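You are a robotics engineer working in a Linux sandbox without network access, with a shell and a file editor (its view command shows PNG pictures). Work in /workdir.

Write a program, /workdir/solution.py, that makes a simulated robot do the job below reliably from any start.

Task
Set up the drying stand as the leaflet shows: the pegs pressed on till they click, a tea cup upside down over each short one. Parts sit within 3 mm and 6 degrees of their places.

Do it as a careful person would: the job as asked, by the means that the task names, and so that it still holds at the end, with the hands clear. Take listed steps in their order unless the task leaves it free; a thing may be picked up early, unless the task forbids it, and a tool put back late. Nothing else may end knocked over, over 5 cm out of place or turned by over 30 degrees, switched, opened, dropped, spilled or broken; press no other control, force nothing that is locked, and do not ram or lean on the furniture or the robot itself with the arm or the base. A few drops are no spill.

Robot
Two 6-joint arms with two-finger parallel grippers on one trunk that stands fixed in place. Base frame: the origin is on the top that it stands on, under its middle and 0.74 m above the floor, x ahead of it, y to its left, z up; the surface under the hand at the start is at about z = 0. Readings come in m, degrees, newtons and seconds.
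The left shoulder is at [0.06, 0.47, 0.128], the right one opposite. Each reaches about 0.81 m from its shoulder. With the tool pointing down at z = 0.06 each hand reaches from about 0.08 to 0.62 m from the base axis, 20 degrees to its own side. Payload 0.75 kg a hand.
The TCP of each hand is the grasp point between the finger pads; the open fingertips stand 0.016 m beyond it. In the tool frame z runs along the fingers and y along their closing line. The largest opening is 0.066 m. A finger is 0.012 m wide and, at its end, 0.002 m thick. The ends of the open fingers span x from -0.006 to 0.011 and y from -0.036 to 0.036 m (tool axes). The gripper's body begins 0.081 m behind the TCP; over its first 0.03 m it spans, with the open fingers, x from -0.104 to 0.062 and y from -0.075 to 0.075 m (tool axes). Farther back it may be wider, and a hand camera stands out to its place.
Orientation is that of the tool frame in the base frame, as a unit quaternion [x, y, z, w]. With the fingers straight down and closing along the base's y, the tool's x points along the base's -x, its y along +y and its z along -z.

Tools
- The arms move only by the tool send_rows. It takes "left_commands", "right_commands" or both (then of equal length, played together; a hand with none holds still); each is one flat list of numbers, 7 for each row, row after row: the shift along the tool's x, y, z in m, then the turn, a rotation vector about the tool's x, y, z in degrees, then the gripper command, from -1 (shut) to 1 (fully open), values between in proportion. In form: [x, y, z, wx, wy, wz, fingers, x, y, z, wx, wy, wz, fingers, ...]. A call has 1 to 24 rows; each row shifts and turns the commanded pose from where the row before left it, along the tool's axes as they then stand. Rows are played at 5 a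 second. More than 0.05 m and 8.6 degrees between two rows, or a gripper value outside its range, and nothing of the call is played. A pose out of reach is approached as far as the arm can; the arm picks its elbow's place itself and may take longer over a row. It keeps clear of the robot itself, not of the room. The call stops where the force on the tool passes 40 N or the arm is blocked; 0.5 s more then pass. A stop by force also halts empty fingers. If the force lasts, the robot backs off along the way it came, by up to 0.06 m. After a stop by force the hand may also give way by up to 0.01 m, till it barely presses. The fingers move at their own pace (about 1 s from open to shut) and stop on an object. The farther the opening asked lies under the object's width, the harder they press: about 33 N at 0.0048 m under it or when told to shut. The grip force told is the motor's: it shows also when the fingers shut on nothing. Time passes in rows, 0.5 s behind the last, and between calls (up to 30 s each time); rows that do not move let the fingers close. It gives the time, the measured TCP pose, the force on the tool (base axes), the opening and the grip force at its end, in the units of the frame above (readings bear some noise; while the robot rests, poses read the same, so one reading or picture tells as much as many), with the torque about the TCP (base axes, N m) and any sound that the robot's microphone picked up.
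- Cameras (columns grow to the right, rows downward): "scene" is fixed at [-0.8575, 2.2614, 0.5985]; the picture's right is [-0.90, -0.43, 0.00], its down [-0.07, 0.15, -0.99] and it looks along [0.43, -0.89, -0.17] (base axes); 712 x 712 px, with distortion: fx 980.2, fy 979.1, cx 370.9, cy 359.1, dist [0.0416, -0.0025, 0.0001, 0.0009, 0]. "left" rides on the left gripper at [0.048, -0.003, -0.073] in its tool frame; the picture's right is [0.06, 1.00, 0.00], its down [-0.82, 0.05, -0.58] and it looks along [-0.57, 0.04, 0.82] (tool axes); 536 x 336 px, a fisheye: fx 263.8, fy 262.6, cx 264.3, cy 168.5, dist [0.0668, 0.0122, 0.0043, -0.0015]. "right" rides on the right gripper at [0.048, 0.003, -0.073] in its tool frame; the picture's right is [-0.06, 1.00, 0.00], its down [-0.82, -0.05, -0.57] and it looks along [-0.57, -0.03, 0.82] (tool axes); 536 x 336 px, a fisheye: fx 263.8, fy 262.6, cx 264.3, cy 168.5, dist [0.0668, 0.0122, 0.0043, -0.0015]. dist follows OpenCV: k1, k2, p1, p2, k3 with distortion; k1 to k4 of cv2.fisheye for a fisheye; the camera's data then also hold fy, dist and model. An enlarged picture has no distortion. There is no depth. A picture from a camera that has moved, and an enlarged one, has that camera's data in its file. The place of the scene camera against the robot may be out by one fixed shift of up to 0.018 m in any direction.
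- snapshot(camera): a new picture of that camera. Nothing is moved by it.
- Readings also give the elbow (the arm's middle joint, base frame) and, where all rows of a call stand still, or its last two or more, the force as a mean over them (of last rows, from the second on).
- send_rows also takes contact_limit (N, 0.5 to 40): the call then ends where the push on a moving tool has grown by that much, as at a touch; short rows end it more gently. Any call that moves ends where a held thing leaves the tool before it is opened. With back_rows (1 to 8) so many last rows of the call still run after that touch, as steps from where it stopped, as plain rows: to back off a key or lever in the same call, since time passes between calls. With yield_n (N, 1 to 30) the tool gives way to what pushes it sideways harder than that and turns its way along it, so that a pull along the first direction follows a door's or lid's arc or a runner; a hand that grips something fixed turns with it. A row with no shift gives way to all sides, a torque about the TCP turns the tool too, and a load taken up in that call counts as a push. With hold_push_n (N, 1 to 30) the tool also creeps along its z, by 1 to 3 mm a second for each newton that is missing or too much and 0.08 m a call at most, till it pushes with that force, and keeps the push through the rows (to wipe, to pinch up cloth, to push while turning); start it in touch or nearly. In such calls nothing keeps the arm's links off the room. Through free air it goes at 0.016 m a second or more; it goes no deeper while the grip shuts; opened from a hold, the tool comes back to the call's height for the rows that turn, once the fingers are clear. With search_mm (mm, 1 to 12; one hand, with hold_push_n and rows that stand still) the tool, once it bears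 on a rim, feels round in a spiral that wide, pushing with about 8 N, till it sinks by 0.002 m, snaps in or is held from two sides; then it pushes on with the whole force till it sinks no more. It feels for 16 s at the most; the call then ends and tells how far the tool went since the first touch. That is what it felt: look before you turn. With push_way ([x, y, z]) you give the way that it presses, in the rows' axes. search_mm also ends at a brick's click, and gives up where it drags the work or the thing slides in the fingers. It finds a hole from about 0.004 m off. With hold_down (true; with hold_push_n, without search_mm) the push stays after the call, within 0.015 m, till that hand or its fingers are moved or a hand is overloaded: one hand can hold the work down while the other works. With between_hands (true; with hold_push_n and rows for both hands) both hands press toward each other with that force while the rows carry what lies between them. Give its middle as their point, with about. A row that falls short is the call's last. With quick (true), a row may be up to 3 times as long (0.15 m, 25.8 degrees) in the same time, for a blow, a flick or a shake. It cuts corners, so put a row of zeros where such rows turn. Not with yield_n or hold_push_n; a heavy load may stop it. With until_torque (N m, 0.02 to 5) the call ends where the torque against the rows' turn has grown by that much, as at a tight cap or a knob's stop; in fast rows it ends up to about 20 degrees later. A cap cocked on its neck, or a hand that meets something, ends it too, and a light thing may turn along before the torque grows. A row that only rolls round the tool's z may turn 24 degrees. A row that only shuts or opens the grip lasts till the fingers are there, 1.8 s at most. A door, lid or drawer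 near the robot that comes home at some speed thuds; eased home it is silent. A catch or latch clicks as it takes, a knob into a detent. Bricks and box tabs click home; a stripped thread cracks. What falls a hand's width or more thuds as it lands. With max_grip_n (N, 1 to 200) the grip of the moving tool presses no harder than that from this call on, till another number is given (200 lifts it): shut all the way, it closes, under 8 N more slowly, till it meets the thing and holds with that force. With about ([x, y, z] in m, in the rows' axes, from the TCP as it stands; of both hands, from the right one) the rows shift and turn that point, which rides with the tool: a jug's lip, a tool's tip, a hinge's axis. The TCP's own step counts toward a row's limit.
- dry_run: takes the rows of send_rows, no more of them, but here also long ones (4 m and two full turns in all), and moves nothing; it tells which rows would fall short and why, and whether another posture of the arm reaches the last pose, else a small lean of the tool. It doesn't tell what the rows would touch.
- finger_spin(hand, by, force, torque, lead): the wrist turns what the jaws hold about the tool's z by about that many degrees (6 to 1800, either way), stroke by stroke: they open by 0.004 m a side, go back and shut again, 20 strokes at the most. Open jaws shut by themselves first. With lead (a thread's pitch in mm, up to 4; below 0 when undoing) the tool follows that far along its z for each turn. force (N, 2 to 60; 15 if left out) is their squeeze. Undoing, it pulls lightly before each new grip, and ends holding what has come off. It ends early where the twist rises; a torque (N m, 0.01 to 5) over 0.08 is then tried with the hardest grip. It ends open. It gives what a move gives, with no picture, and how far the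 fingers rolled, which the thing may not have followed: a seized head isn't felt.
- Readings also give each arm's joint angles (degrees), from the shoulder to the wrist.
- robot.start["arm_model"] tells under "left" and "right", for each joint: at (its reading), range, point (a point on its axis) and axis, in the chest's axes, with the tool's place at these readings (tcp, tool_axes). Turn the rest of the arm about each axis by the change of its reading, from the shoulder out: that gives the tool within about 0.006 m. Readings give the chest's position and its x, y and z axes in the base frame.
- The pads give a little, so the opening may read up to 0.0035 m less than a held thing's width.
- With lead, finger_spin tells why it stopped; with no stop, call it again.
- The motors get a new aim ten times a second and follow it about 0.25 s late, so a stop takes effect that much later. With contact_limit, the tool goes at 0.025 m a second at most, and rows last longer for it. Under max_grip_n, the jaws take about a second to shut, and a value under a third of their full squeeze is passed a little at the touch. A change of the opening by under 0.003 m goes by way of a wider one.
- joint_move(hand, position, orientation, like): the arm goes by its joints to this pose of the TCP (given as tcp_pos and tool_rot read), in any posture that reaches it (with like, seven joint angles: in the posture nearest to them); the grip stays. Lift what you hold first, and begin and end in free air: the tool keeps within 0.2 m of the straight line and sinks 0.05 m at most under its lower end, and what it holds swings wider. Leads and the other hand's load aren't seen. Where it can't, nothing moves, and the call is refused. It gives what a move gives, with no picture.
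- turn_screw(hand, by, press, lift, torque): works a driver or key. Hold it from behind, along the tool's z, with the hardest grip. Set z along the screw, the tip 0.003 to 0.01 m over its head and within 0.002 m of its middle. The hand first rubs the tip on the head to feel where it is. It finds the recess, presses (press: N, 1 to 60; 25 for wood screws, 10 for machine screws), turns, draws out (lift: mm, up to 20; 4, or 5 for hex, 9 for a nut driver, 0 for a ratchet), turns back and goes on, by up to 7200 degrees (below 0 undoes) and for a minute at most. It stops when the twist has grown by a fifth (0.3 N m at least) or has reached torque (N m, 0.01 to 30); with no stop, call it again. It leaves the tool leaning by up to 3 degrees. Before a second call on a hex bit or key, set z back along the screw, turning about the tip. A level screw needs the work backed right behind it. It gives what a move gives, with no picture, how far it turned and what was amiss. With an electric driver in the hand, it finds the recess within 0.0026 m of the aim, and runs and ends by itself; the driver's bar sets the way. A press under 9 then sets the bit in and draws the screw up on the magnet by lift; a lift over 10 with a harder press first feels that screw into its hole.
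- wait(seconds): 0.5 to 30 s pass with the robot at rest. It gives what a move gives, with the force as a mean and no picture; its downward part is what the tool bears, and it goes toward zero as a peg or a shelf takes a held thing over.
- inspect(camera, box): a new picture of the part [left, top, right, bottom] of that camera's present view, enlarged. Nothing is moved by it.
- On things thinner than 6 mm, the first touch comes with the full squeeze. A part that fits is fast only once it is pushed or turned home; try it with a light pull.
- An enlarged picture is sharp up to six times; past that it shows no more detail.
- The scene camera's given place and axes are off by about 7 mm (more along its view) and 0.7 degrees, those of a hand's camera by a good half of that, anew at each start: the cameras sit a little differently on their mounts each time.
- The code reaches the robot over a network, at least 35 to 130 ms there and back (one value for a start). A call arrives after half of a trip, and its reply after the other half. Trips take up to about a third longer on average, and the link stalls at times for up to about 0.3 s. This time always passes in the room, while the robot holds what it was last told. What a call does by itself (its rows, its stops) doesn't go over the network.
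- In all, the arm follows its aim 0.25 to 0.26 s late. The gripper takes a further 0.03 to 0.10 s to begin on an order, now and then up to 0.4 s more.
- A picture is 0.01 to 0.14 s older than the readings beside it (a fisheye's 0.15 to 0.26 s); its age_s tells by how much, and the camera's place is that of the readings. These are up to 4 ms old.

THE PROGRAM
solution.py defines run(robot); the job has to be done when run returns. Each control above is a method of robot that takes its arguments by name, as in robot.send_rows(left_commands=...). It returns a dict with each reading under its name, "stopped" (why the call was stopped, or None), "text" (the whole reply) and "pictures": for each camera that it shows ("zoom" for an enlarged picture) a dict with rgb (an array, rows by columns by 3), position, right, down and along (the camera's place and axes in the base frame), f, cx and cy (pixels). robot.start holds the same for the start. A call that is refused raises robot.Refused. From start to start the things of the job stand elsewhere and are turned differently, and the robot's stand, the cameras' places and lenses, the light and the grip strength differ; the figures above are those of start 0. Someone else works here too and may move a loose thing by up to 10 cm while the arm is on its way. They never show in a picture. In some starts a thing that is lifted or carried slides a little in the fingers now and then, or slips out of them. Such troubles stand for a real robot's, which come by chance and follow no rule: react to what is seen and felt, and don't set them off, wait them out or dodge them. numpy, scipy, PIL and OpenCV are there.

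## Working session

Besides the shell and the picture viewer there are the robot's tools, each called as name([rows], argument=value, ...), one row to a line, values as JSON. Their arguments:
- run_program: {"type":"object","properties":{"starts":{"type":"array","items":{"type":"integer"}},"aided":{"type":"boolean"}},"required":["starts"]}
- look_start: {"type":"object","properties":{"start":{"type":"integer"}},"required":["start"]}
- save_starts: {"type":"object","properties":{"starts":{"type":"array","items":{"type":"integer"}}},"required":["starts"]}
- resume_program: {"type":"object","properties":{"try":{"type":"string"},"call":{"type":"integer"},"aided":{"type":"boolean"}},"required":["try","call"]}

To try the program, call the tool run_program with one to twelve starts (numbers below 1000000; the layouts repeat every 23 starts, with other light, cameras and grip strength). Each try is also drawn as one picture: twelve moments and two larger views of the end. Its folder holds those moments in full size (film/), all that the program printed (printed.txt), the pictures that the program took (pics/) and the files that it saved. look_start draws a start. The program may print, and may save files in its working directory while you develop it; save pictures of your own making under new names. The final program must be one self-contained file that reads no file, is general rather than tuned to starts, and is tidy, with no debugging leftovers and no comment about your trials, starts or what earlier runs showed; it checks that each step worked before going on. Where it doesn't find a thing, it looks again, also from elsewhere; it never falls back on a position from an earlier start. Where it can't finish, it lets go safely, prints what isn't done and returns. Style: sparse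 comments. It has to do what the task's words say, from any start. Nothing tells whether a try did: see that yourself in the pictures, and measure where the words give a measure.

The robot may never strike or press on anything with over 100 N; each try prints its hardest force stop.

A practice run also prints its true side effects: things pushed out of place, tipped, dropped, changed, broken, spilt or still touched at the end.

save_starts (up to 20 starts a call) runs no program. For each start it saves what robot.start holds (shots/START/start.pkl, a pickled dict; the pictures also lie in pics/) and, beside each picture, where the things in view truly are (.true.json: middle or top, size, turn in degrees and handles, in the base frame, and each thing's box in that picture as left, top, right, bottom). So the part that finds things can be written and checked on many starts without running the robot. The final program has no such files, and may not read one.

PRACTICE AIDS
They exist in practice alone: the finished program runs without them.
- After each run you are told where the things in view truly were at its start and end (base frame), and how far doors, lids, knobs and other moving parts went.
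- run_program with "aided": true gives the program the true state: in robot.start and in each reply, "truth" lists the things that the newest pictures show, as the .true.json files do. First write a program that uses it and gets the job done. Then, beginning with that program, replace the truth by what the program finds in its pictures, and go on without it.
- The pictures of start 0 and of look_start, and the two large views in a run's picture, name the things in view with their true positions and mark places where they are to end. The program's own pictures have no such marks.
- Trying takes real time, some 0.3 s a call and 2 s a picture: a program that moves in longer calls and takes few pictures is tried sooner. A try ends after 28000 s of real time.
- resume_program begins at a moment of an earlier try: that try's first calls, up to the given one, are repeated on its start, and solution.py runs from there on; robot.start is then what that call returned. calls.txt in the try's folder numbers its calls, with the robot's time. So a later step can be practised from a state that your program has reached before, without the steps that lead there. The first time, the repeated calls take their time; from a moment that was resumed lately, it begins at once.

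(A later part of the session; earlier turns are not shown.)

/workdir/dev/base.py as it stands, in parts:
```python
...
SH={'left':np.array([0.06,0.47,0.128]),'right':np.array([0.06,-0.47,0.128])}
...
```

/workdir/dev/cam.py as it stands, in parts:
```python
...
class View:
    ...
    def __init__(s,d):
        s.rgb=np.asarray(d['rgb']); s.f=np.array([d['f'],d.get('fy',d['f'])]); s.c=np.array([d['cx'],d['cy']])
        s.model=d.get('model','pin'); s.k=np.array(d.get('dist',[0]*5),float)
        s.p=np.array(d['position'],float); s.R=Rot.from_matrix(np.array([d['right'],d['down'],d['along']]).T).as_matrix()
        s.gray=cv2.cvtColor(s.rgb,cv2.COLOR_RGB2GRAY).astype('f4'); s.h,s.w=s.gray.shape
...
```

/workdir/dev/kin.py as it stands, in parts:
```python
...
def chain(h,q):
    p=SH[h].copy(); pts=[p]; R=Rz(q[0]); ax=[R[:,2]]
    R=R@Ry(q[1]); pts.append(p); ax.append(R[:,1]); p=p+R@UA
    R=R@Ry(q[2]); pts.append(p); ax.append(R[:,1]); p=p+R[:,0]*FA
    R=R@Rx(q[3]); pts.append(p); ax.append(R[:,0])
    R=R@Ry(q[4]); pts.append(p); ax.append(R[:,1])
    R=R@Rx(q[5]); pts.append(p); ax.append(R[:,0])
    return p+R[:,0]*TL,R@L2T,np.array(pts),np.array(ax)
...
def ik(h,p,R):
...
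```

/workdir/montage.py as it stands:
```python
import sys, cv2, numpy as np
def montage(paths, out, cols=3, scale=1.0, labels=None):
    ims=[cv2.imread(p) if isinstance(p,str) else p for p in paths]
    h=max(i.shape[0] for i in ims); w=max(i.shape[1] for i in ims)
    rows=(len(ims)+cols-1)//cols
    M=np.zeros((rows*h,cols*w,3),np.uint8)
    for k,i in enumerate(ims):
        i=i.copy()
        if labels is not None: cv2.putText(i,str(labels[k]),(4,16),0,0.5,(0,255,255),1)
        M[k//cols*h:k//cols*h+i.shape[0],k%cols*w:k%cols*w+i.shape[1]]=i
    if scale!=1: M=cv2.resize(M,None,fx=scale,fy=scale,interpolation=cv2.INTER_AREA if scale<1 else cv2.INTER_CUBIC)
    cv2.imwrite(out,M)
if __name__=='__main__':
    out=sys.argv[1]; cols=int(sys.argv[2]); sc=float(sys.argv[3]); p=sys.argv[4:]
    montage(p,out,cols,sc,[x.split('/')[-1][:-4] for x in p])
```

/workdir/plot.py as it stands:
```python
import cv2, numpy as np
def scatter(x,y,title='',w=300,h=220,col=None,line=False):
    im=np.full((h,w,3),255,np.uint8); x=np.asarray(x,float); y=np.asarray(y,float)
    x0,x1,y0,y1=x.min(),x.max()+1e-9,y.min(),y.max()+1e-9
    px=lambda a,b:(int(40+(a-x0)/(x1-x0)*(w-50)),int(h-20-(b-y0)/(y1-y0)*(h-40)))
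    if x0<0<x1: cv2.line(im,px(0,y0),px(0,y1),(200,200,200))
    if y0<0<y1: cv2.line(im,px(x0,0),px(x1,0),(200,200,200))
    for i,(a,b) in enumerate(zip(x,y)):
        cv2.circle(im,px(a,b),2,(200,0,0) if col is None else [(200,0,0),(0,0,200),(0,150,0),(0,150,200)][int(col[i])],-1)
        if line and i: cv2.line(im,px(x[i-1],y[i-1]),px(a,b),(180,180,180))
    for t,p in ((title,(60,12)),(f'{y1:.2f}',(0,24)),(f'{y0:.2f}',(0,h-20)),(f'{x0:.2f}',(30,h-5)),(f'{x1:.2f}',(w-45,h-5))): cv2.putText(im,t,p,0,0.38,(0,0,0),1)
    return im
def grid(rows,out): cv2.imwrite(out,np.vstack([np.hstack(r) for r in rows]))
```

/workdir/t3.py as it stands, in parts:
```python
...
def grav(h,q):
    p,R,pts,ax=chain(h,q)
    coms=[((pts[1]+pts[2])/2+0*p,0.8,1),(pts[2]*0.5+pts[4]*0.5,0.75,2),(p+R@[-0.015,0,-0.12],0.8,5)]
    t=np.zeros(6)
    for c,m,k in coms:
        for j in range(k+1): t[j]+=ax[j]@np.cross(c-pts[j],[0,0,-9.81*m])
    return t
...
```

View /workdir/tmp/c.png

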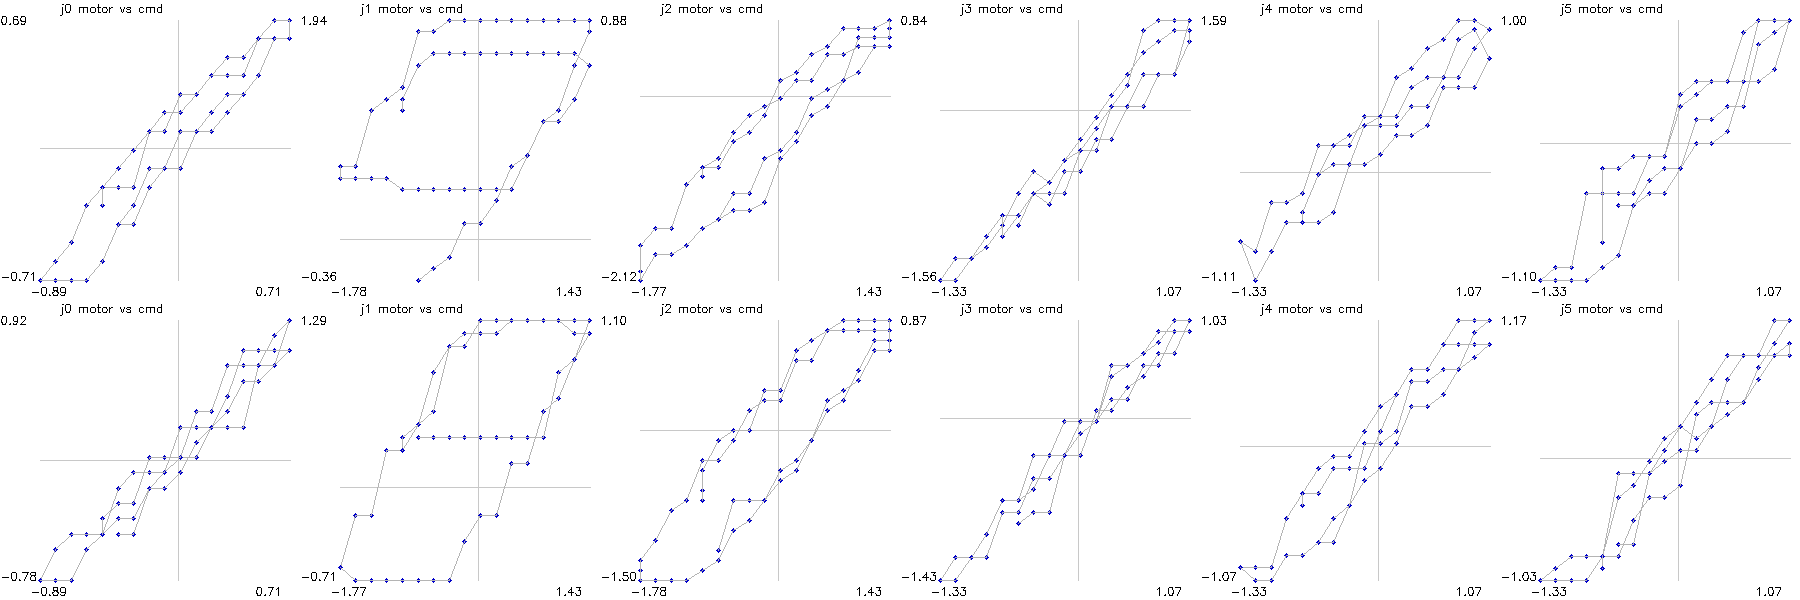

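View /workdir/tmp/a.png

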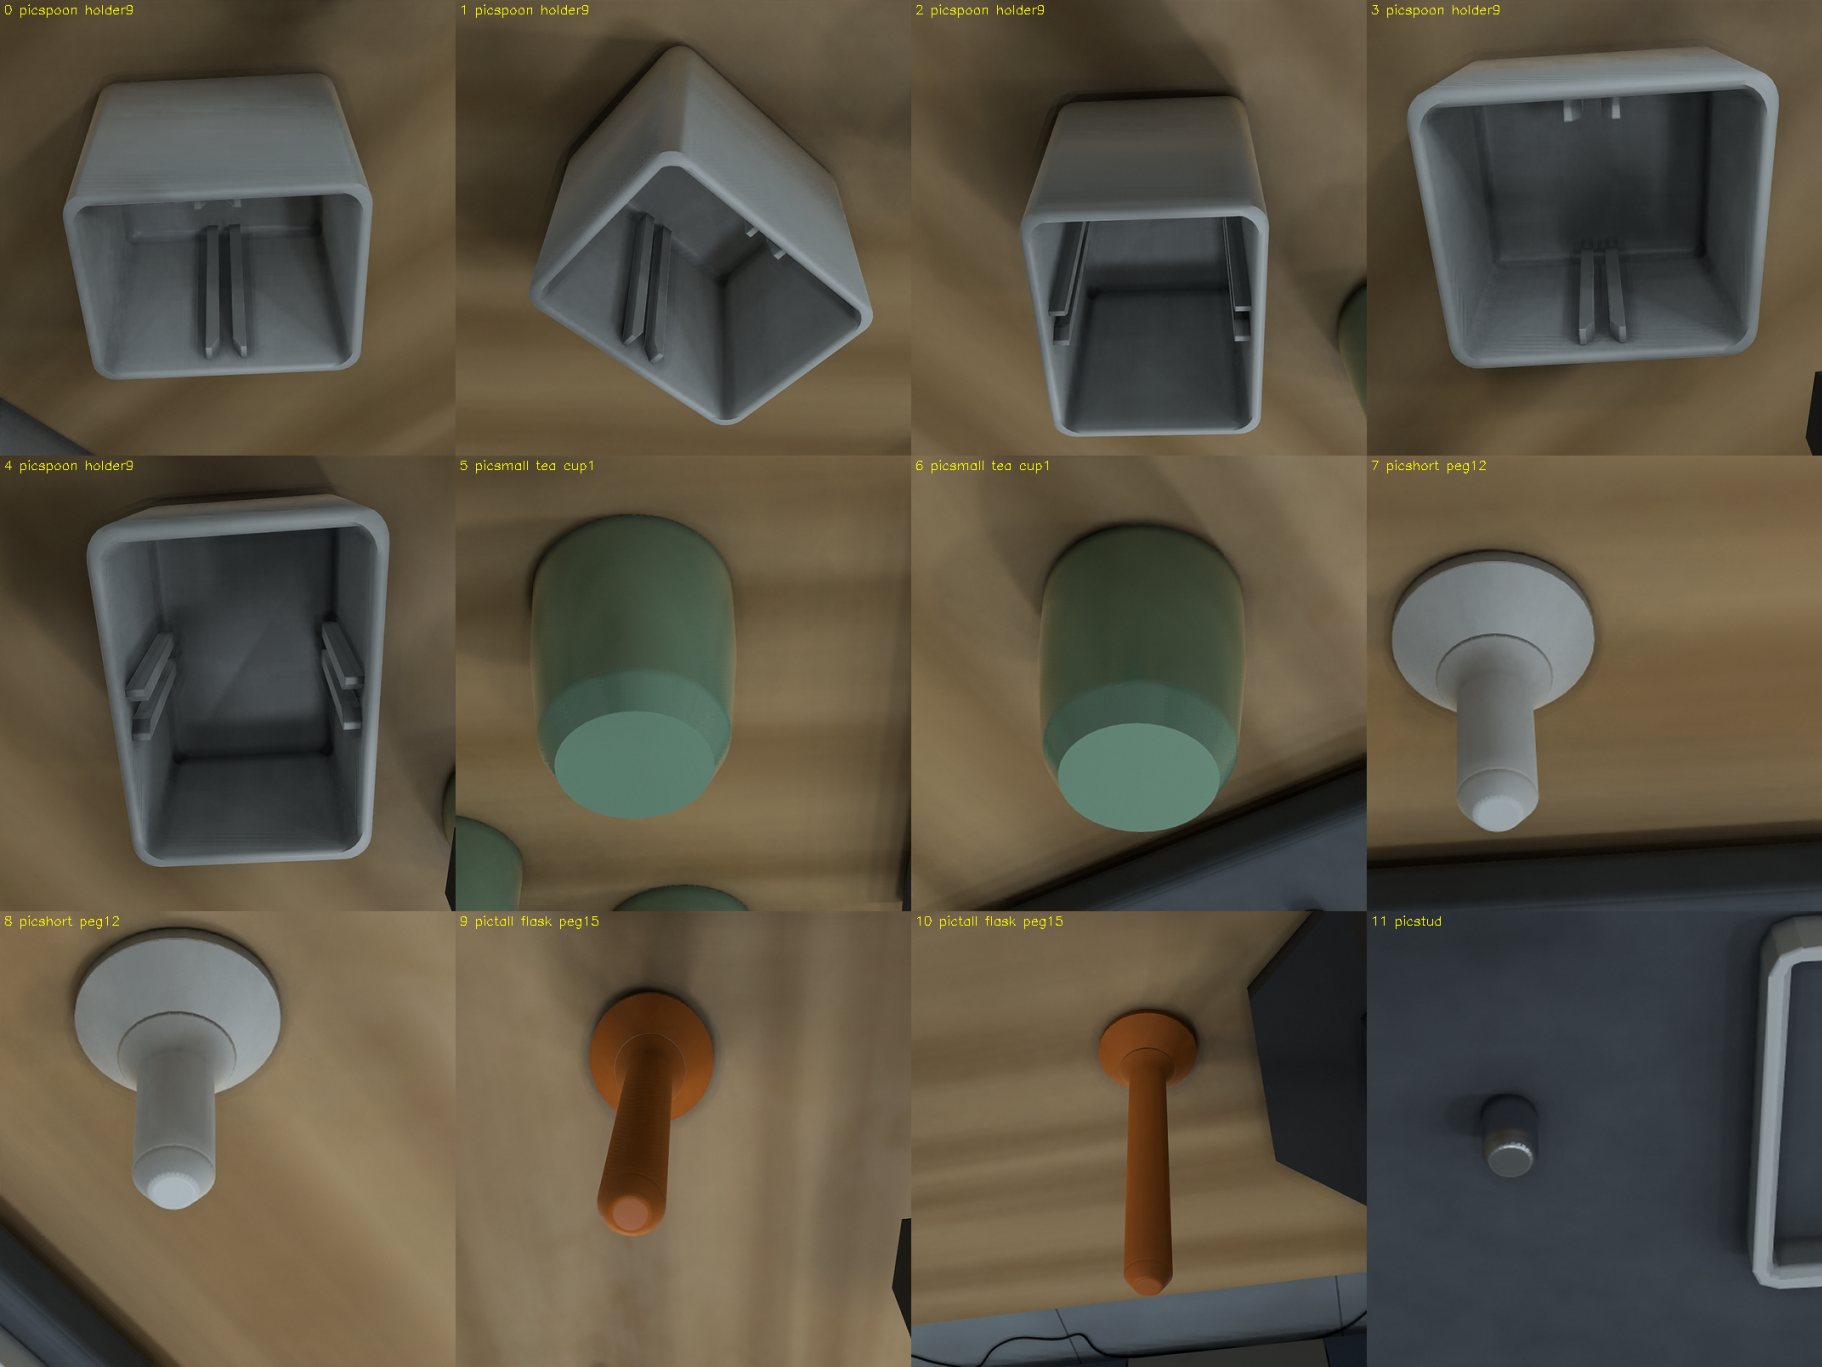

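View /workdir/tmp/b.png

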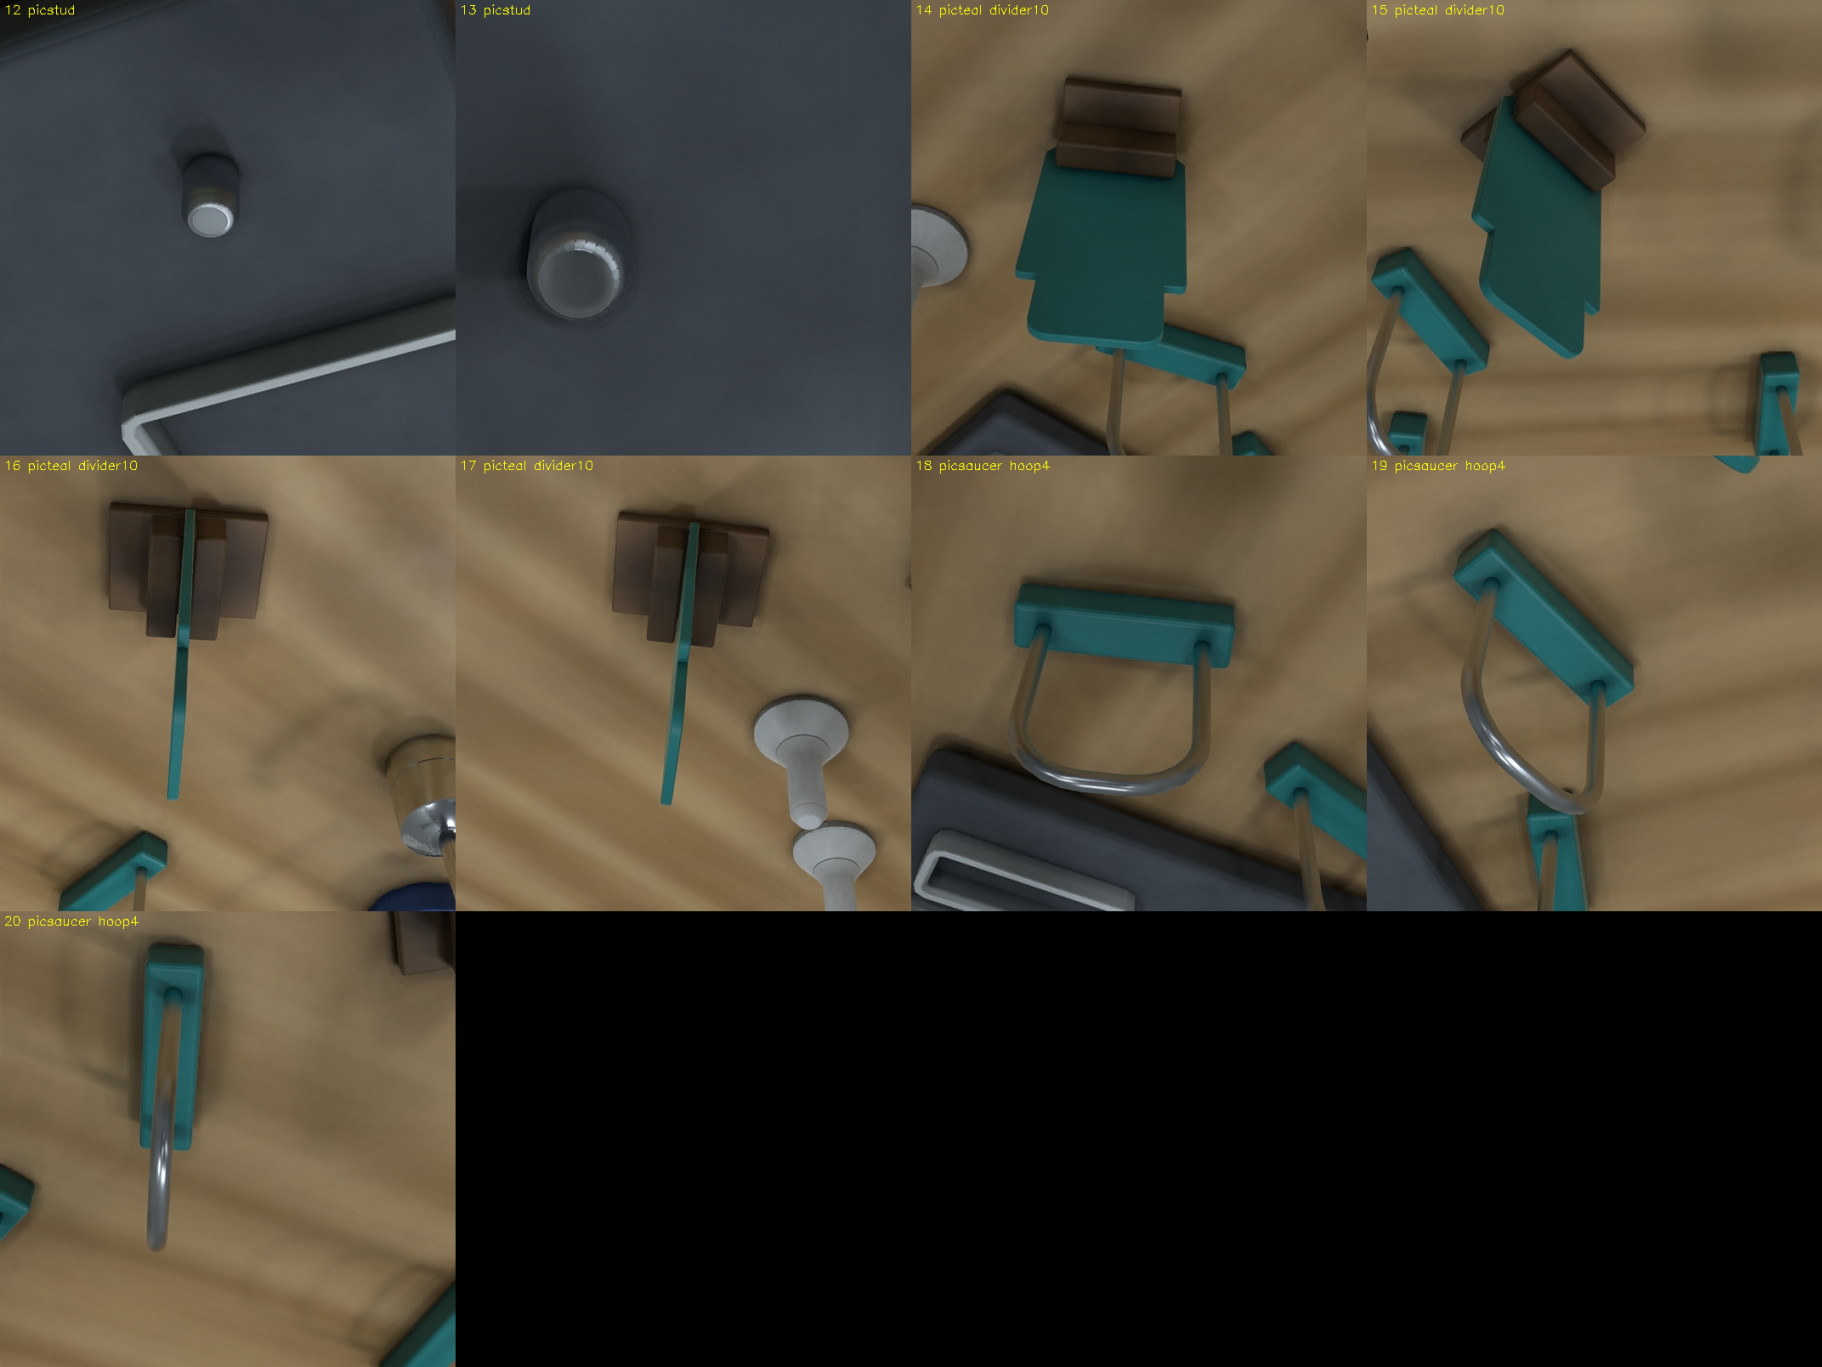

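```bash
cd /workdir
cat > t4.py <<'E'
for f in ('base','kin','cam'): exec(open(f'/workdir/dev/{f}.py').read())
from plot import *
np.set_printoptions(precision=2,suppress=True,linewidth=170)
exec(open('t3.py').read().split('def grav')[1].split('for st,c0')[0].join(['def grav','']))
def get(L,h,tag):
    o=[]
    for e in L:
        if e['tag']!=tag or e.get('hand')!=h: continue
        q=ik(h,np.array(e[h+'_tcp_pos']),Rot.from_quat(e[h+'_tool_rot']).as_matrix()); p,R,pts,ax=chain(h,q)
        J=np.vstack([np.cross(ax,p-pts).T,ax.T]); w=np.r_[e[h+'_contact_force'],e[h+'_wrist_torque']]
        qc=ik(h,*e['cmd'][h]); o.append((q,qc,-J.T@w,grav(h,q)))
    return [np.array(x) for x in zip(*o)]
L=pickle.load(open('runs/007_start1/log.pkl','rb')); q,qc,t,g=get(L,'right','stair'); s=np.degrees(qc-q)
rows=[[scatter(s[:,j],t[:,j],f'j{j} tau vs cmd-motor',col=np.arange(len(s))//64) for j in range(6)]]
L=pickle.load(open('runs/006_start7/log.pkl','rb'))
for h in SH:
    q,qc,t,g=get(L,h,'go'); s=np.degrees(qc-q); dq=np.degrees(np.diff(q,axis=0,prepend=q[:1])); col=np.where(dq>0.5,0,np.where(dq<-0.5,1,2))
    rows.append([scatter(s[:,j],t[:,j],f'{h} j{j} tau vs cmd-motor',col=col[:,j]) for j in range(6)])
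    rows.append([scatter(g[:,j] if j else g[:,1],t[:,j],f'j{j} tau vs grav (blue +)',col=col[:,j]) for j in range(6)])
grid(rows,'tmp/c.png')
E
python3 t4.py
```

```text
(no output)
```

View /workdir/tmp/c.png

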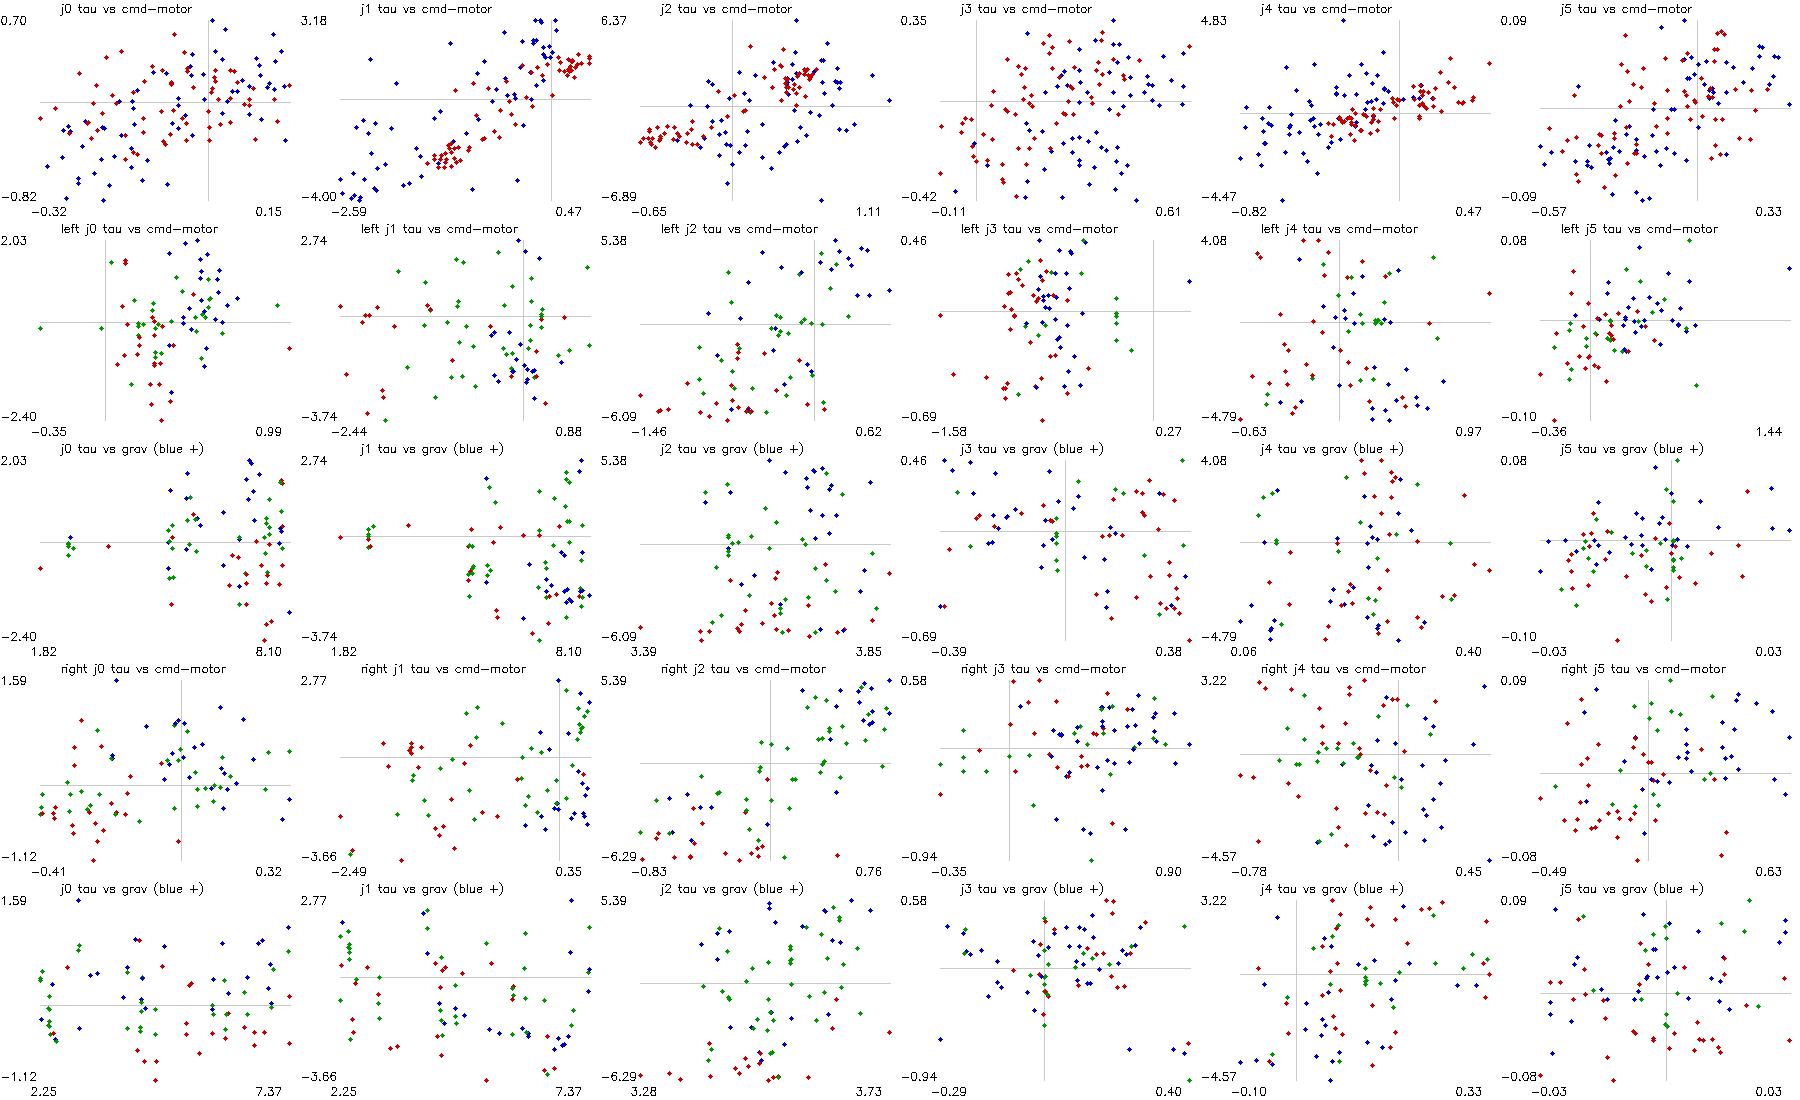

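```bash
cd /workdir; mkdir -p src; cat > src/10_geometry.py <<'E'
import cv2
import numpy as np
from scipy.spatial.transform import Rotation

MM = 0.001
DEG = np.pi / 180
UP = np.array([0.0, 0.0, 1.0])
HANDS = ("left", "right")


def rot(vector):
    return cv2.Rodrigues(np.asarray(vector, float))[0]


def rotvec(matrix):
    return Rotation.from_matrix(matrix).as_rotvec()


def rot_x(a):
    c, s = np.cos(a), np.sin(a)
    return np.array([[1, 0, 0], [0, c, -s], [0, s, c]])


def rot_y(a):
    c, s = np.cos(a), np.sin(a)
    return np.array([[c, 0, s], [0, 1, 0], [-s, 0, c]])


def rot_z(a):
    c, s = np.cos(a), np.sin(a)
    return np.array([[c, -s, 0], [s, c, 0], [0, 0, 1]])


def wrap(angle, period=2 * np.pi):
    return (angle + period / 2) % period - period / 2


def norm(v):
    return float(np.linalg.norm(v))


class Pose:
    def __init__(self, p=(0, 0, 0), R=None):
        self.p = np.array(p, float)
        self.R = np.eye(3) if R is None else R

    def __mul__(self, other):
        return Pose(self.p + self.R @ other.p, self.R @ other.R)

    def __call__(self, points):
        return np.asarray(points) @ self.R.T + self.p

    def inv(self):
        return Pose(-self.R.T @ self.p, self.R.T)

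    def moved(self, x=0.0, y=0.0, z=0.0):
        return Pose(self.p + (x, y, z), self.R)

    def plus(self, d):
        return Pose(self.p + d[:3], rot(d[3:]) @ self.R)

    def minus(self, other):
        return np.r_[self.p - other.p, rotvec(self.R @ other.R.T)]

    @property
    def yaw(self):
        return np.arctan2(self.R[1, 0], self.R[0, 0])

    @property
    def tilt(self):
        return np.arccos(np.clip(self.R[2, 2], -1, 1))


def standing(x, y, yaw=0.0, z=0.0):
    return Pose((x, y, z), rot_z(yaw))


def tool_axes(heading, lean=0.0, roll=0.0):
    """Fingers down, the camera looking toward heading, the tips leaning that way."""
    return rot_z(heading) @ rot_y(-lean) @ rot_x(roll) @ np.diag([-1.0, 1.0, -1.0])


# ---------------------------------------------------------------- kinematics

UPPER_ARM = np.array([0.05955, 0.0, 0.3])
FOREARM = 0.3
WRIST_TO_TCP = 0.1997
LINK_TO_TOOL = np.array([[0, 0, 1.0], [0, 1, 0], [-1, 0, 0]])
FULL_REACH = norm(UPPER_ARM) + FOREARM


def chain(shoulder, q):
    """The tool's pose, and a point on and the direction of each joint's axis."""
    waist = rot_z(q[0])
    upper = waist @ rot_y(q[1])
    fore = upper @ rot_y(q[2])
    elbow = shoulder + upper @ UPPER_ARM
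    wrist = elbow + fore[:, 0] * FOREARM
    hand = fore @ rot_x(q[3]) @ rot_y(q[4])
    tool = Pose(wrist + hand[:, 0] * WRIST_TO_TCP, hand @ rot_x(q[5]) @ LINK_TO_TOOL)
    points = np.array([shoulder, shoulder, elbow, wrist, wrist, wrist])
    axes = np.array([UP, upper[:, 1], upper[:, 1], fore[:, 0], hand[:, 1], hand[:, 0]])
    return tool, points, axes


def stretch(shoulder, tool):
    return norm(tool.p - tool.R[:, 2] * WRIST_TO_TCP - shoulder)


def joints_for(shoulder, tool):
    link = tool.R @ LINK_TO_TOOL.T
    w = tool.p - link[:, 0] * WRIST_TO_TCP - shoulder
    a, r = norm(UPPER_ARM), np.hypot(w[0], w[1])
    d = min(norm(w), FULL_REACH - 1e-5)
    rise = np.arctan2(w[2], r) + np.arccos(np.clip((a * a + d * d - FOREARM**2) / (2 * a * d), -1, 1))
    q0 = np.arctan2(w[1], w[0])
    q1 = np.arctan2(UPPER_ARM[2], UPPER_ARM[0]) - rise
    q2 = -np.arctan2(w[2] - a * np.sin(rise), r - a * np.cos(rise)) - q1
    m = (rot_z(q0) @ rot_y(q1 + q2)).T @ link
    return np.array([q0, q1, q2, np.arctan2(m[1, 0], -m[2, 0]),
                     np.arccos(np.clip(m[0, 0], -1, 1)), np.arctan2(m[0, 1], m[0, 2])])


E
cat > src/20_view.py <<'E'
# ------------------------------------------------------------------ pictures

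WOOD = np.array([130.0, 110.0, 80.0])


def white_balance(pictures):
    """Channel gains that give the table top its usual colour."""
    f = np.vstack([p["rgb"][::2, ::2].reshape(-1, 3) for p in pictures]).astype("f4")
    r, g, b = f.T
    wood = f[(r > 1.3 * b) & (r > 45) & (g < r) & (g > 1.1 * b) & (r < 1.5 * g)]
    if len(wood) < 200:
        return np.ones(3)
    return WOOD / (np.median(wood / wood[:, 1:2], 0) * np.median(wood[:, 1]))


def camera_reading(picture):
    axes = np.array([picture["right"], picture["down"], picture["along"]], float).T
    return Pose(picture["position"], Rotation.from_matrix(axes).as_matrix())


def sample(image, uv):
    uv = uv.astype("f4")
    flat = uv.ndim == 2
    out = cv2.remap(image, uv[None] if flat else uv, None, cv2.INTER_LINEAR, borderMode=cv2.BORDER_REPLICATE)
    return out[0] if flat else out


def ramp(x, zero, one):
    return np.clip((x - zero) / (one - zero), 0, 1)


class View:
    """A white-balanced picture with its lens and the camera's pose."""

    def __init__(self, picture, gain, pose):
        self.rgb = (picture["rgb"] * gain).astype("f4")
        self.size = np.array(self.rgb.shape[1::-1])
        self.focal = np.array([picture["f"], picture.get("fy", picture["f"])])
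        self.centre = np.array([picture["cx"], picture["cy"]])
        self.fisheye = picture.get("model") == "fisheye"
        self.k = np.array(picture["dist"], float) if self.fisheye else None
        self.pose = pose
        self.hidden = np.zeros(self.rgb.shape[:2], np.uint8)
        self._maps = {}

    def _bend(self, t):
        s, k = t * t, self.k
        return 1 + s * (k[0] + s * (k[1] + s * (k[2] + s * k[3])))

    def lens(self, q):
        if self.fisheye:
            r = np.hypot(q[..., 0], q[..., 1]) + 1e-12
            t = np.minimum(np.arctan2(r, q[..., 2]), 1.6)
            return q[..., :2] * (t * self._bend(t) / r)[..., None] * self.focal + self.centre
        return q[..., :2] / np.maximum(q[..., 2:], 1e-3) * self.focal + self.centre

    def project(self, points):
        return self.lens((points - self.pose.p) @ self.pose.R)

    def rays(self, uv):
        m = (np.asarray(uv, float) - self.centre) / self.focal
        t = r = np.linalg.norm(m, axis=-1, keepdims=True) + 1e-12
        if not self.fisheye:
            return np.concatenate([m, np.ones_like(r)], -1) @ self.pose.R.T
        for _ in range(12):
            t = r / self._bend(t)
        return np.concatenate([m / r * np.sin(t), np.cos(t)], -1) @ self.pose.R.T

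    def on_level(self, uv, z):
        d = self.rays(uv)
        return self.pose.p + d * ((z - self.pose.p[2]) / np.minimum(d[..., 2:], -1e-6))

    def inside(self, uv, margin=2):
        return ((uv > margin) & (uv < self.size - 1 - margin)).all(-1)

    def visible(self, uv, margin=2):
        return self.inside(uv, margin) & (sample(self.hidden, uv) == 0)

    def paint(self, pieces, pose, grow=0, onto=None):
        """Mask of convex pieces standing at pose."""
        mask = np.zeros_like(self.hidden)
        to_camera = self.pose.inv() * pose
        for piece in pieces:
            q = to_camera(piece)
            if q[:, 2].max() < 0.01:
                continue
            ring = q[hull_of(q)[0]]
            steps = np.linspace(0, 1, 7 if len(ring) < 24 else 2)[:-1, None]
            line = ring[:, None] + (np.roll(ring, -1, 0) - ring)[:, None] * steps
            uv = np.clip(self.lens(line.reshape(-1, 3)), -20000, 20000)
            cv2.fillPoly(mask, [np.round(uv * 8).astype(np.int32)], 1, shift=3)
        if grow:
            mask = cv2.dilate(mask, np.ones((2 * grow + 1, 2 * grow + 1), np.uint8))
        return mask if onto is None else mask | onto

    def colour(self, name):
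        """How much each pixel looks like that material, from 0 to 1."""
        if not self._maps:
            f = cv2.GaussianBlur(self.rgb, (0, 0), 0.7) + 3
            self._maps.update(red=np.log(f[..., 0] / f[..., 1]), blue=np.log(f[..., 2] / f[..., 1]),
                              light=f[..., 1].copy(), gray=f.mean(2))
        if name not in self._maps:
            red, blue, light = (self._maps[k] for k in ("red", "blue", "light"))
            self._maps[name] = MATERIALS[name](red, blue, light).astype("f4")
        return self._maps[name]


MATERIALS = {
    "green": lambda r, b, l: ramp(r, 0.02, -0.12) * ramp(r, -0.75, -0.55) * ramp(b, -0.02, -0.1) * ramp(l, 25, 38),
    "teal": lambda r, b, l: ramp(r, -0.25, -0.6) * ramp(b, -0.25, -0.15) * ramp(b, 0.3, 0.2) * ramp(l, 20, 30),
    "orange": lambda r, b, l: ramp(r, 0.35, 0.55) * ramp(b, -0.45, -0.65),
    "white": lambda r, b, l: ramp(b - r, -0.36, -0.18) * ramp(r, -0.25, -0.15) * ramp(l - 150 * np.clip(b, 0, 1), 58, 80),
    "stone": lambda r, b, l: ramp(b - r, -0.12, 0.05) * ramp(r, -0.35, -0.25) * ramp(l, 24, 34) * ramp(l, 125, 105),
    "wood": lambda r, b, l: ramp(b - r, -0.22, -0.36) * ramp(r, 0.0, 0.08) * ramp(r, 0.5, 0.4) * ramp(l, 25, 35),
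}


def hull_of(q, toward=None):
    """Indices of the outline of camera-frame points, and all of them on a plane that faces the camera."""
    z = q.mean(0) if toward is None else toward
    z = z / norm(z)
    x = np.array([z[2], 0, -z[0]]) / (np.hypot(z[0], z[2]) + 1e-9)
    y = np.array([z[1] * x[2], z[2] * x[0] - z[0] * x[2], -z[1] * x[0]])
    flat = np.stack([q @ x, q @ y], -1) / np.maximum(q @ z, 1e-3)[:, None]
    return cv2.convexHull(flat.astype("f4"), returnPoints=False)[:, 0], flat


def outline(pieces, to_camera, count):
    """Points on the silhouette of a union of convex pieces, with their tangents."""
    toward = to_camera(np.vstack(pieces).mean(0))
    rings = []
    for piece in pieces:
        index, flat = hull_of(to_camera(piece), toward)
        a = flat[index]
        edge = np.roll(a, -1, 0) - a
        rings.append((piece[index], a, edge, np.linalg.norm(edge, axis=1) + 1e-12))
    whole = np.vstack([ring[1] for ring in rings]).astype("f4")
    step = cv2.arcLength(cv2.convexHull(whole), True) / count
    points, tangents = [], []
    for i, (corner, a, edge, length) in enumerate(rings):
        ends = np.cumsum(length)
        s = np.arange(step / 2, ends[-1], step)
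        k = np.searchsorted(ends, s)
        t = (1 - (ends[k] - s) / length[k])[:, None]
        out = edge[k][:, ::-1] * (1, -1) / length[k, None]
        probe = a[k] + edge[k] * t + out * step * 0.05
        free = np.ones(len(s), bool)
        for j, (_, b, other, _) in enumerate(rings):
            if j != i:
                d = probe[:, None] - b
                free &= (other[:, 0] * d[..., 1] - other[:, 1] * d[..., 0]).min(1) < 0
        along = (np.roll(corner, -1, 0) - corner)[k]
        points.append((corner[k] + along * t)[free])
        tangents.append((along / np.linalg.norm(along, axis=1, keepdims=True))[free])
    return np.vstack(points), np.vstack(tangents)


def edge_frames(view, to_camera, points, tangents):
    """Pixels of edge points, with the edge's direction and its outward normal there."""
    uv = view.lens(to_camera(points))
    t = view.lens(to_camera(points + tangents * 1e-4)) - uv
    t /= np.linalg.norm(t, axis=1, keepdims=True) + 1e-12
    return uv, t, t[:, ::-1] * (1, -1)


def profiles(image, uv, t, n, offsets):
    line = uv[:, None] + n[:, None] * offsets[..., None]
    return sum(sample(image, line + t[:, None] * k) for k in (-1, 0, 1)) / 3


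def best_peak(score, offsets):
    i = np.clip(score.argmax(1), 1, score.shape[1] - 2)
    rows = np.arange(len(score))
    a, b, c = score[rows, i - 1], score[rows, i], score[rows, i + 1]
    fine = np.clip(0.5 * (a - c) / np.minimum(a - 2 * b + c, -1e-6), -1, 1)
    return offsets[i] + fine * (offsets[1] - offsets[0]), np.where((b >= a) & (b >= c), b, 0)


def solve_pose(residuals, pose, prior, prior_info, rounds=4):
    """Robust Gauss-Newton on a pose; residuals come in standard deviations."""
    for _ in range(rounds):
        r = residuals(pose)
        jac = np.array([residuals(pose.plus(d)) - r for d in np.eye(6) * 1e-6]).T / 1e-6
        w = 1 / (1 + (r / 1.5) ** 2)
        info = jac.T @ (jac * w[:, None])
        pose = pose.plus(-np.linalg.solve(info + prior_info, jac.T @ (w * r) + prior_info @ pose.minus(prior)))
    return pose, info, residuals(pose)


def spread(*sigmas):
    return np.diag(1 / np.square(np.array(sigmas, float)))


E
cat > src/30_slab.py <<'E'
# ------------------------------------------------------------------ the slab

SLAB_HALF = (0.09, 0.16)
SLAB_TOP = 0.022
SLAB_ROUND = 0.003
FRAME_TOP = 0.0305
STUD_TOP = 0.032
STUDS = [(0.048, 0.117 - 0.078 * i) for i in range(4)]
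TALL_STUD = (-0.042, -0.122)
HOOP_FRAMES = [(-0.042, 0.128 - 0.036 * i) for i in range(4)]
HOLDER_FRAME = (-0.042, -0.046)
FRAMES = [(*c, 0.035, 0.011) for c in HOOP_FRAMES] + [(*HOLDER_FRAME, 0.038, 0.031)]


def rectangle(x, y, a, b, z, step, inset):
    """Points along a rectangle's sides and their outward normals."""
    points, normals = [], []
    for s in (1, -1):
        for t in np.linspace(inset - a, a - inset, 2 + int(2 * (a - inset) / step)):
            points.append((x + t, y + s * b, z))
            normals.append((0, s, 0))
        for t in np.linspace(inset - b, b - inset, 2 + int(2 * (b - inset) / step)):
            points.append((x + s * a, y + t, z))
            normals.append((s, 0, 0))
    return np.array(points), np.array(normals, float)


RIMS, RIM_NORMALS = (np.vstack(v) for v in zip(*(rectangle(*f, FRAME_TOP, 0.007, 0.007) for f in FRAMES)))
EDGES, EDGE_NORMALS = rectangle(0, 0, *np.subtract(SLAB_HALF, SLAB_ROUND), SLAB_TOP - SLAB_ROUND, 0.006, 0.008)


def spot_slab(view):
    """A rough pose of the slab from the pattern of its white frames, and how well it matches."""
    cell = 0.002
    xs, ys = np.arange(0.1, 0.7, cell), np.arange(-0.55, 0.3, cell)
    grid = np.stack(np.broadcast_arrays(xs[:, None], ys[None], FRAME_TOP), -1)
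    uv = view.project(grid)
    seen = view.visible(uv)
    gray = sample(view.colour("gray"), uv)
    stone = cv2.blur(sample(view.colour("stone"), uv) * seen, (11, 11))
    ridge = ramp(gray - cv2.morphologyEx(gray, cv2.MORPH_OPEN, np.ones((5, 5))), 5, 45) * seen * (stone > 0.3)
    ridge = cv2.GaussianBlur(ridge.astype("f4"), (0, 0), 1)
    wood = (sample(view.colour("wood"), uv) * seen).astype("f4")
    signs = np.array([(1, 1), (1, -1), (-1, -1), (-1, 1)])
    best = (-np.inf,)
    for yaw in np.arange(-21, 22, 3) * DEG:
        for scale in (0.94, 1.0, 1.06):
            def corners(x, y, a, b):
                p = (signs * (a, b) + (x, y)) @ rot_z(yaw)[:2, :2].T * scale / cell
                return [np.round((p[:, ::-1] + (100, 75)) * 16).astype(np.int32)]
            lines, body = np.zeros((2, 150, 200), "f4")
            for frame in FRAMES:
                cv2.polylines(lines, corners(*frame), True, 1, 1, shift=4)
            cv2.fillPoly(body, corners(0, 0, *SLAB_HALF), 1, shift=4)
            lines = cv2.GaussianBlur(lines, (0, 0), 1)
            lines -= cv2.GaussianBlur(lines, (0, 0), 4)
            score = (cv2.matchTemplate(ridge, lines, cv2.TM_CCORR) / scale
                     - 0.01 * cv2.matchTemplate(wood, body, cv2.TM_CCORR))
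            _, top, _, (j, i) = cv2.minMaxLoc(score)
            if top > best[0]:
                best = (top, standing(xs[i + 75], ys[j + 100], yaw), scale)
    top, slab, scale = best
    seen_at = view.project(slab(RIMS * (scale, scale, 1)))
    keep = view.inside(seen_at)
    start = slab.inv() * view.pose
    camera = solve_pose(lambda c: (view.lens(c.inv()(RIMS[keep])) - seen_at[keep]).ravel() / 10, start, start,
                        spread(1, 1, 1, 0.03, 0.03, 0.03))[0]
    return camera, top


def slab_marks(view, camera, reach):
    """The frames' rims and the slab's far edges in the picture: model points, pixels and normals."""
    to_camera = camera.inv()
    offsets = np.arange(-reach, reach + 0.01, 0.5)[None]
    gray = view.colour("gray")
    uv, t, n = edge_frames(view, to_camera, RIMS, np.cross(UP, RIM_NORMALS))
    width = np.abs(((view.lens(to_camera(RIMS + RIM_NORMALS * 0.003)) - uv) * n).sum(1))
    width = np.maximum(width, 2.5)[:, None]
    top = sum(profiles(gray, uv, t, n, offsets + width * k) for k in (-0.2, 0, 0.2)) / 3
    a, b = (profiles(gray, uv, t, n, offsets + width * k) for k in (-0.9, 0.9))
    shift, height = best_peak(top - (a + b) / 2, offsets[0])
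    at = uv + n * shift[:, None]
    sides = np.maximum(sample(gray, at + n * width), sample(gray, at - n * width))
    good = (height > 14) & (sample(gray, at) > sides + 8) & view.visible(at, 4) & (sample(view.colour("white"), at) > 0.5)
    marks = [(RIMS[good], at[good], n[good])]

    ray = EDGES - camera.p
    ahead = (ray * EDGE_NORMALS).sum(1, keepdims=True)
    touch = EDGE_NORMALS * -ray[:, 2:] + UP * ahead
    points = EDGES + SLAB_ROUND * touch / np.linalg.norm(touch, axis=1, keepdims=True)
    uv, t, n = edge_frames(view, to_camera, points, np.cross(EDGE_NORMALS, UP))
    n *= np.sign(((view.lens(to_camera(points + EDGE_NORMALS * 1e-3)) - uv) * n).sum(1, keepdims=True))
    warm = view.rgb[..., 0] - 0.5 * view.rgb[..., 2]
    shift, height = best_peak(profiles(warm, uv, t, n, offsets + 1) - profiles(warm, uv, t, n, offsets - 1), offsets[0])
    at = uv + n * shift[:, None]
    good = ((height > 6) & (ahead[:, 0] > 0.005) & view.visible(at, 5)
            & (sample(view.colour("stone"), at - 4 * n) > 0.5) & (sample(view.colour("wood"), at + 3.5 * n) > 0.5))
    marks.append((points[good], at[good], n[good]))
    return [np.vstack(v) for v in zip(*marks)]


def track_slab(view, prior, prior_info, reaches=(6, 4, 2.5, 2)):
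    """The camera's pose in the slab's frame, the picture's information on it and the number of marks that fit."""
    camera, info, fitting = prior, np.zeros((6, 6)), 0
    for reach in reaches:
        points, at, n = slab_marks(view, camera, reach)
        if len(points) < 8:
            return prior, np.zeros((6, 6)), 0
        sigma = max(0.4, reach / 5)
        camera, info, r = solve_pose(lambda c: ((view.lens(c.inv()(points)) - at) * n).sum(1) / sigma,
                                     camera, prior, prior_info, 3)
        fitting = int((np.abs(r) < 1.5).sum())
    return camera, info, fitting


E
cat > load.py <<'E'
import glob, pickle, os, sys, time, json
for _f in sorted(glob.glob('/workdir/src/*.py')): exec(compile(open(_f).read(),_f,'exec'))
from montage import montage
np.set_printoptions(precision=2,suppress=True,linewidth=170)
SH={'left':np.array([0.06,0.47,0.128]),'right':np.array([0.06,-0.47,0.128])}
def bgr(v): return np.clip(v.rgb[...,::-1],0,255).astype(np.uint8).copy()
def dots(im,uv,col=(0,0,255),r=0.8):
    for u in uv:
        if np.all(np.abs(u)<5000): cv2.circle(im,tuple(np.round(u*16).astype(int)),int(r*16),col,-1,cv2.LINE_AA,4)
    return im
E
cat > t5.py <<'E'
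exec(open('load.py').read())
old=pickle.load(open('tmp/poses.pkl','rb')); out=[]
for st in (1,7):
    L=pickle.load(open(f'runs/006_start{st}/log.pkl','rb'))
    gain={h:white_balance([e['pics'][h] for e in L if h in e['pics']][:12]) for h in HANDS}
    t0=time.time()
    for d in old:
        if d['st']!=st: continue
        pic=L[d['i']]['pics'][d['h']]; v=View(pic,gain[d['h']],camera_reading(pic))
        v.hidden=cv2.dilate((v.colour('gray')<36).astype(np.uint8),np.ones((5,5),np.uint8))*0
        c0=Pose(d['p']+[0,0,0.0015],d['R'])
        if d['i']%40==0:
            t=time.time(); c,top=spot_slab(v); print('spot',top,c.minus(c0)*[1e3,1e3,1e3,57,57,57],time.time()-t)
        c,info,n=track_slab(v,c0,spread(.02,.02,.02,.1,.1,.1)); 
        # stud tops
        S=np.array([(*s,STUD_TOP) for s in STUDS+[TALL_STUD]]); uv=v.lens(c.inv()(S)); pats=[]
        g=np.arange(-8,8.01,0.25)*MM
        for s,u in zip(S,uv):
            P=s+np.stack(np.broadcast_arrays(g[:,None],g[None],0),-1); w=v.lens(c.inv()(P)); pats.append(sample(v.colour('gray'),w) if v.inside(w).all() else None)
        out.append(dict(st=st,h=d['h'],cam=c,info=info,n=n,read=v.pose,state=d['state'],tag=d['tag'],marks=slab_marks(v,c,2),pats=pats,lens=(v.focal,v.centre,v.k)))
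    print(time.time()-t0,np.percentile([o['n'] for o in out],[0,10,50,90]))
pickle.dump(out,open('tmp/poses2.pkl','wb'))
E
time python3 t5.py
```

```text
spot 111.59478759765625 [15.63  4.56  1.16 -0.26  2.5   0.82] 0.5113537311553955
spot 128.4982147216797 [-8.12  6.97 16.53 -2.07  0.68 -0.63] 0.5064337253570557
spot 126.28221130371094 [ 6.88 10.27  1.65 -1.94  1.37  0.02] 0.5541458129882812
12.659824848175049 [135.  184.2 211.  256. ]
spot 64.7328109741211 [-10.28  20.1   10.65  -3.66  -1.01  -2.02] 0.4777536392211914
spot 120.62451171875 [-22.41   2.09 -15.26   0.83  -3.93  -1.71] 0.5560081005096436
spot 115.54463958740234 [-17.82   2.2   -6.45  -0.59  -3.63   0.41] 0.5565762519836426
12.095387935638428 [135.  172.  206.  250.2]
real	0m27.374s
user	0m25.460s
sys	0m0.992s
```

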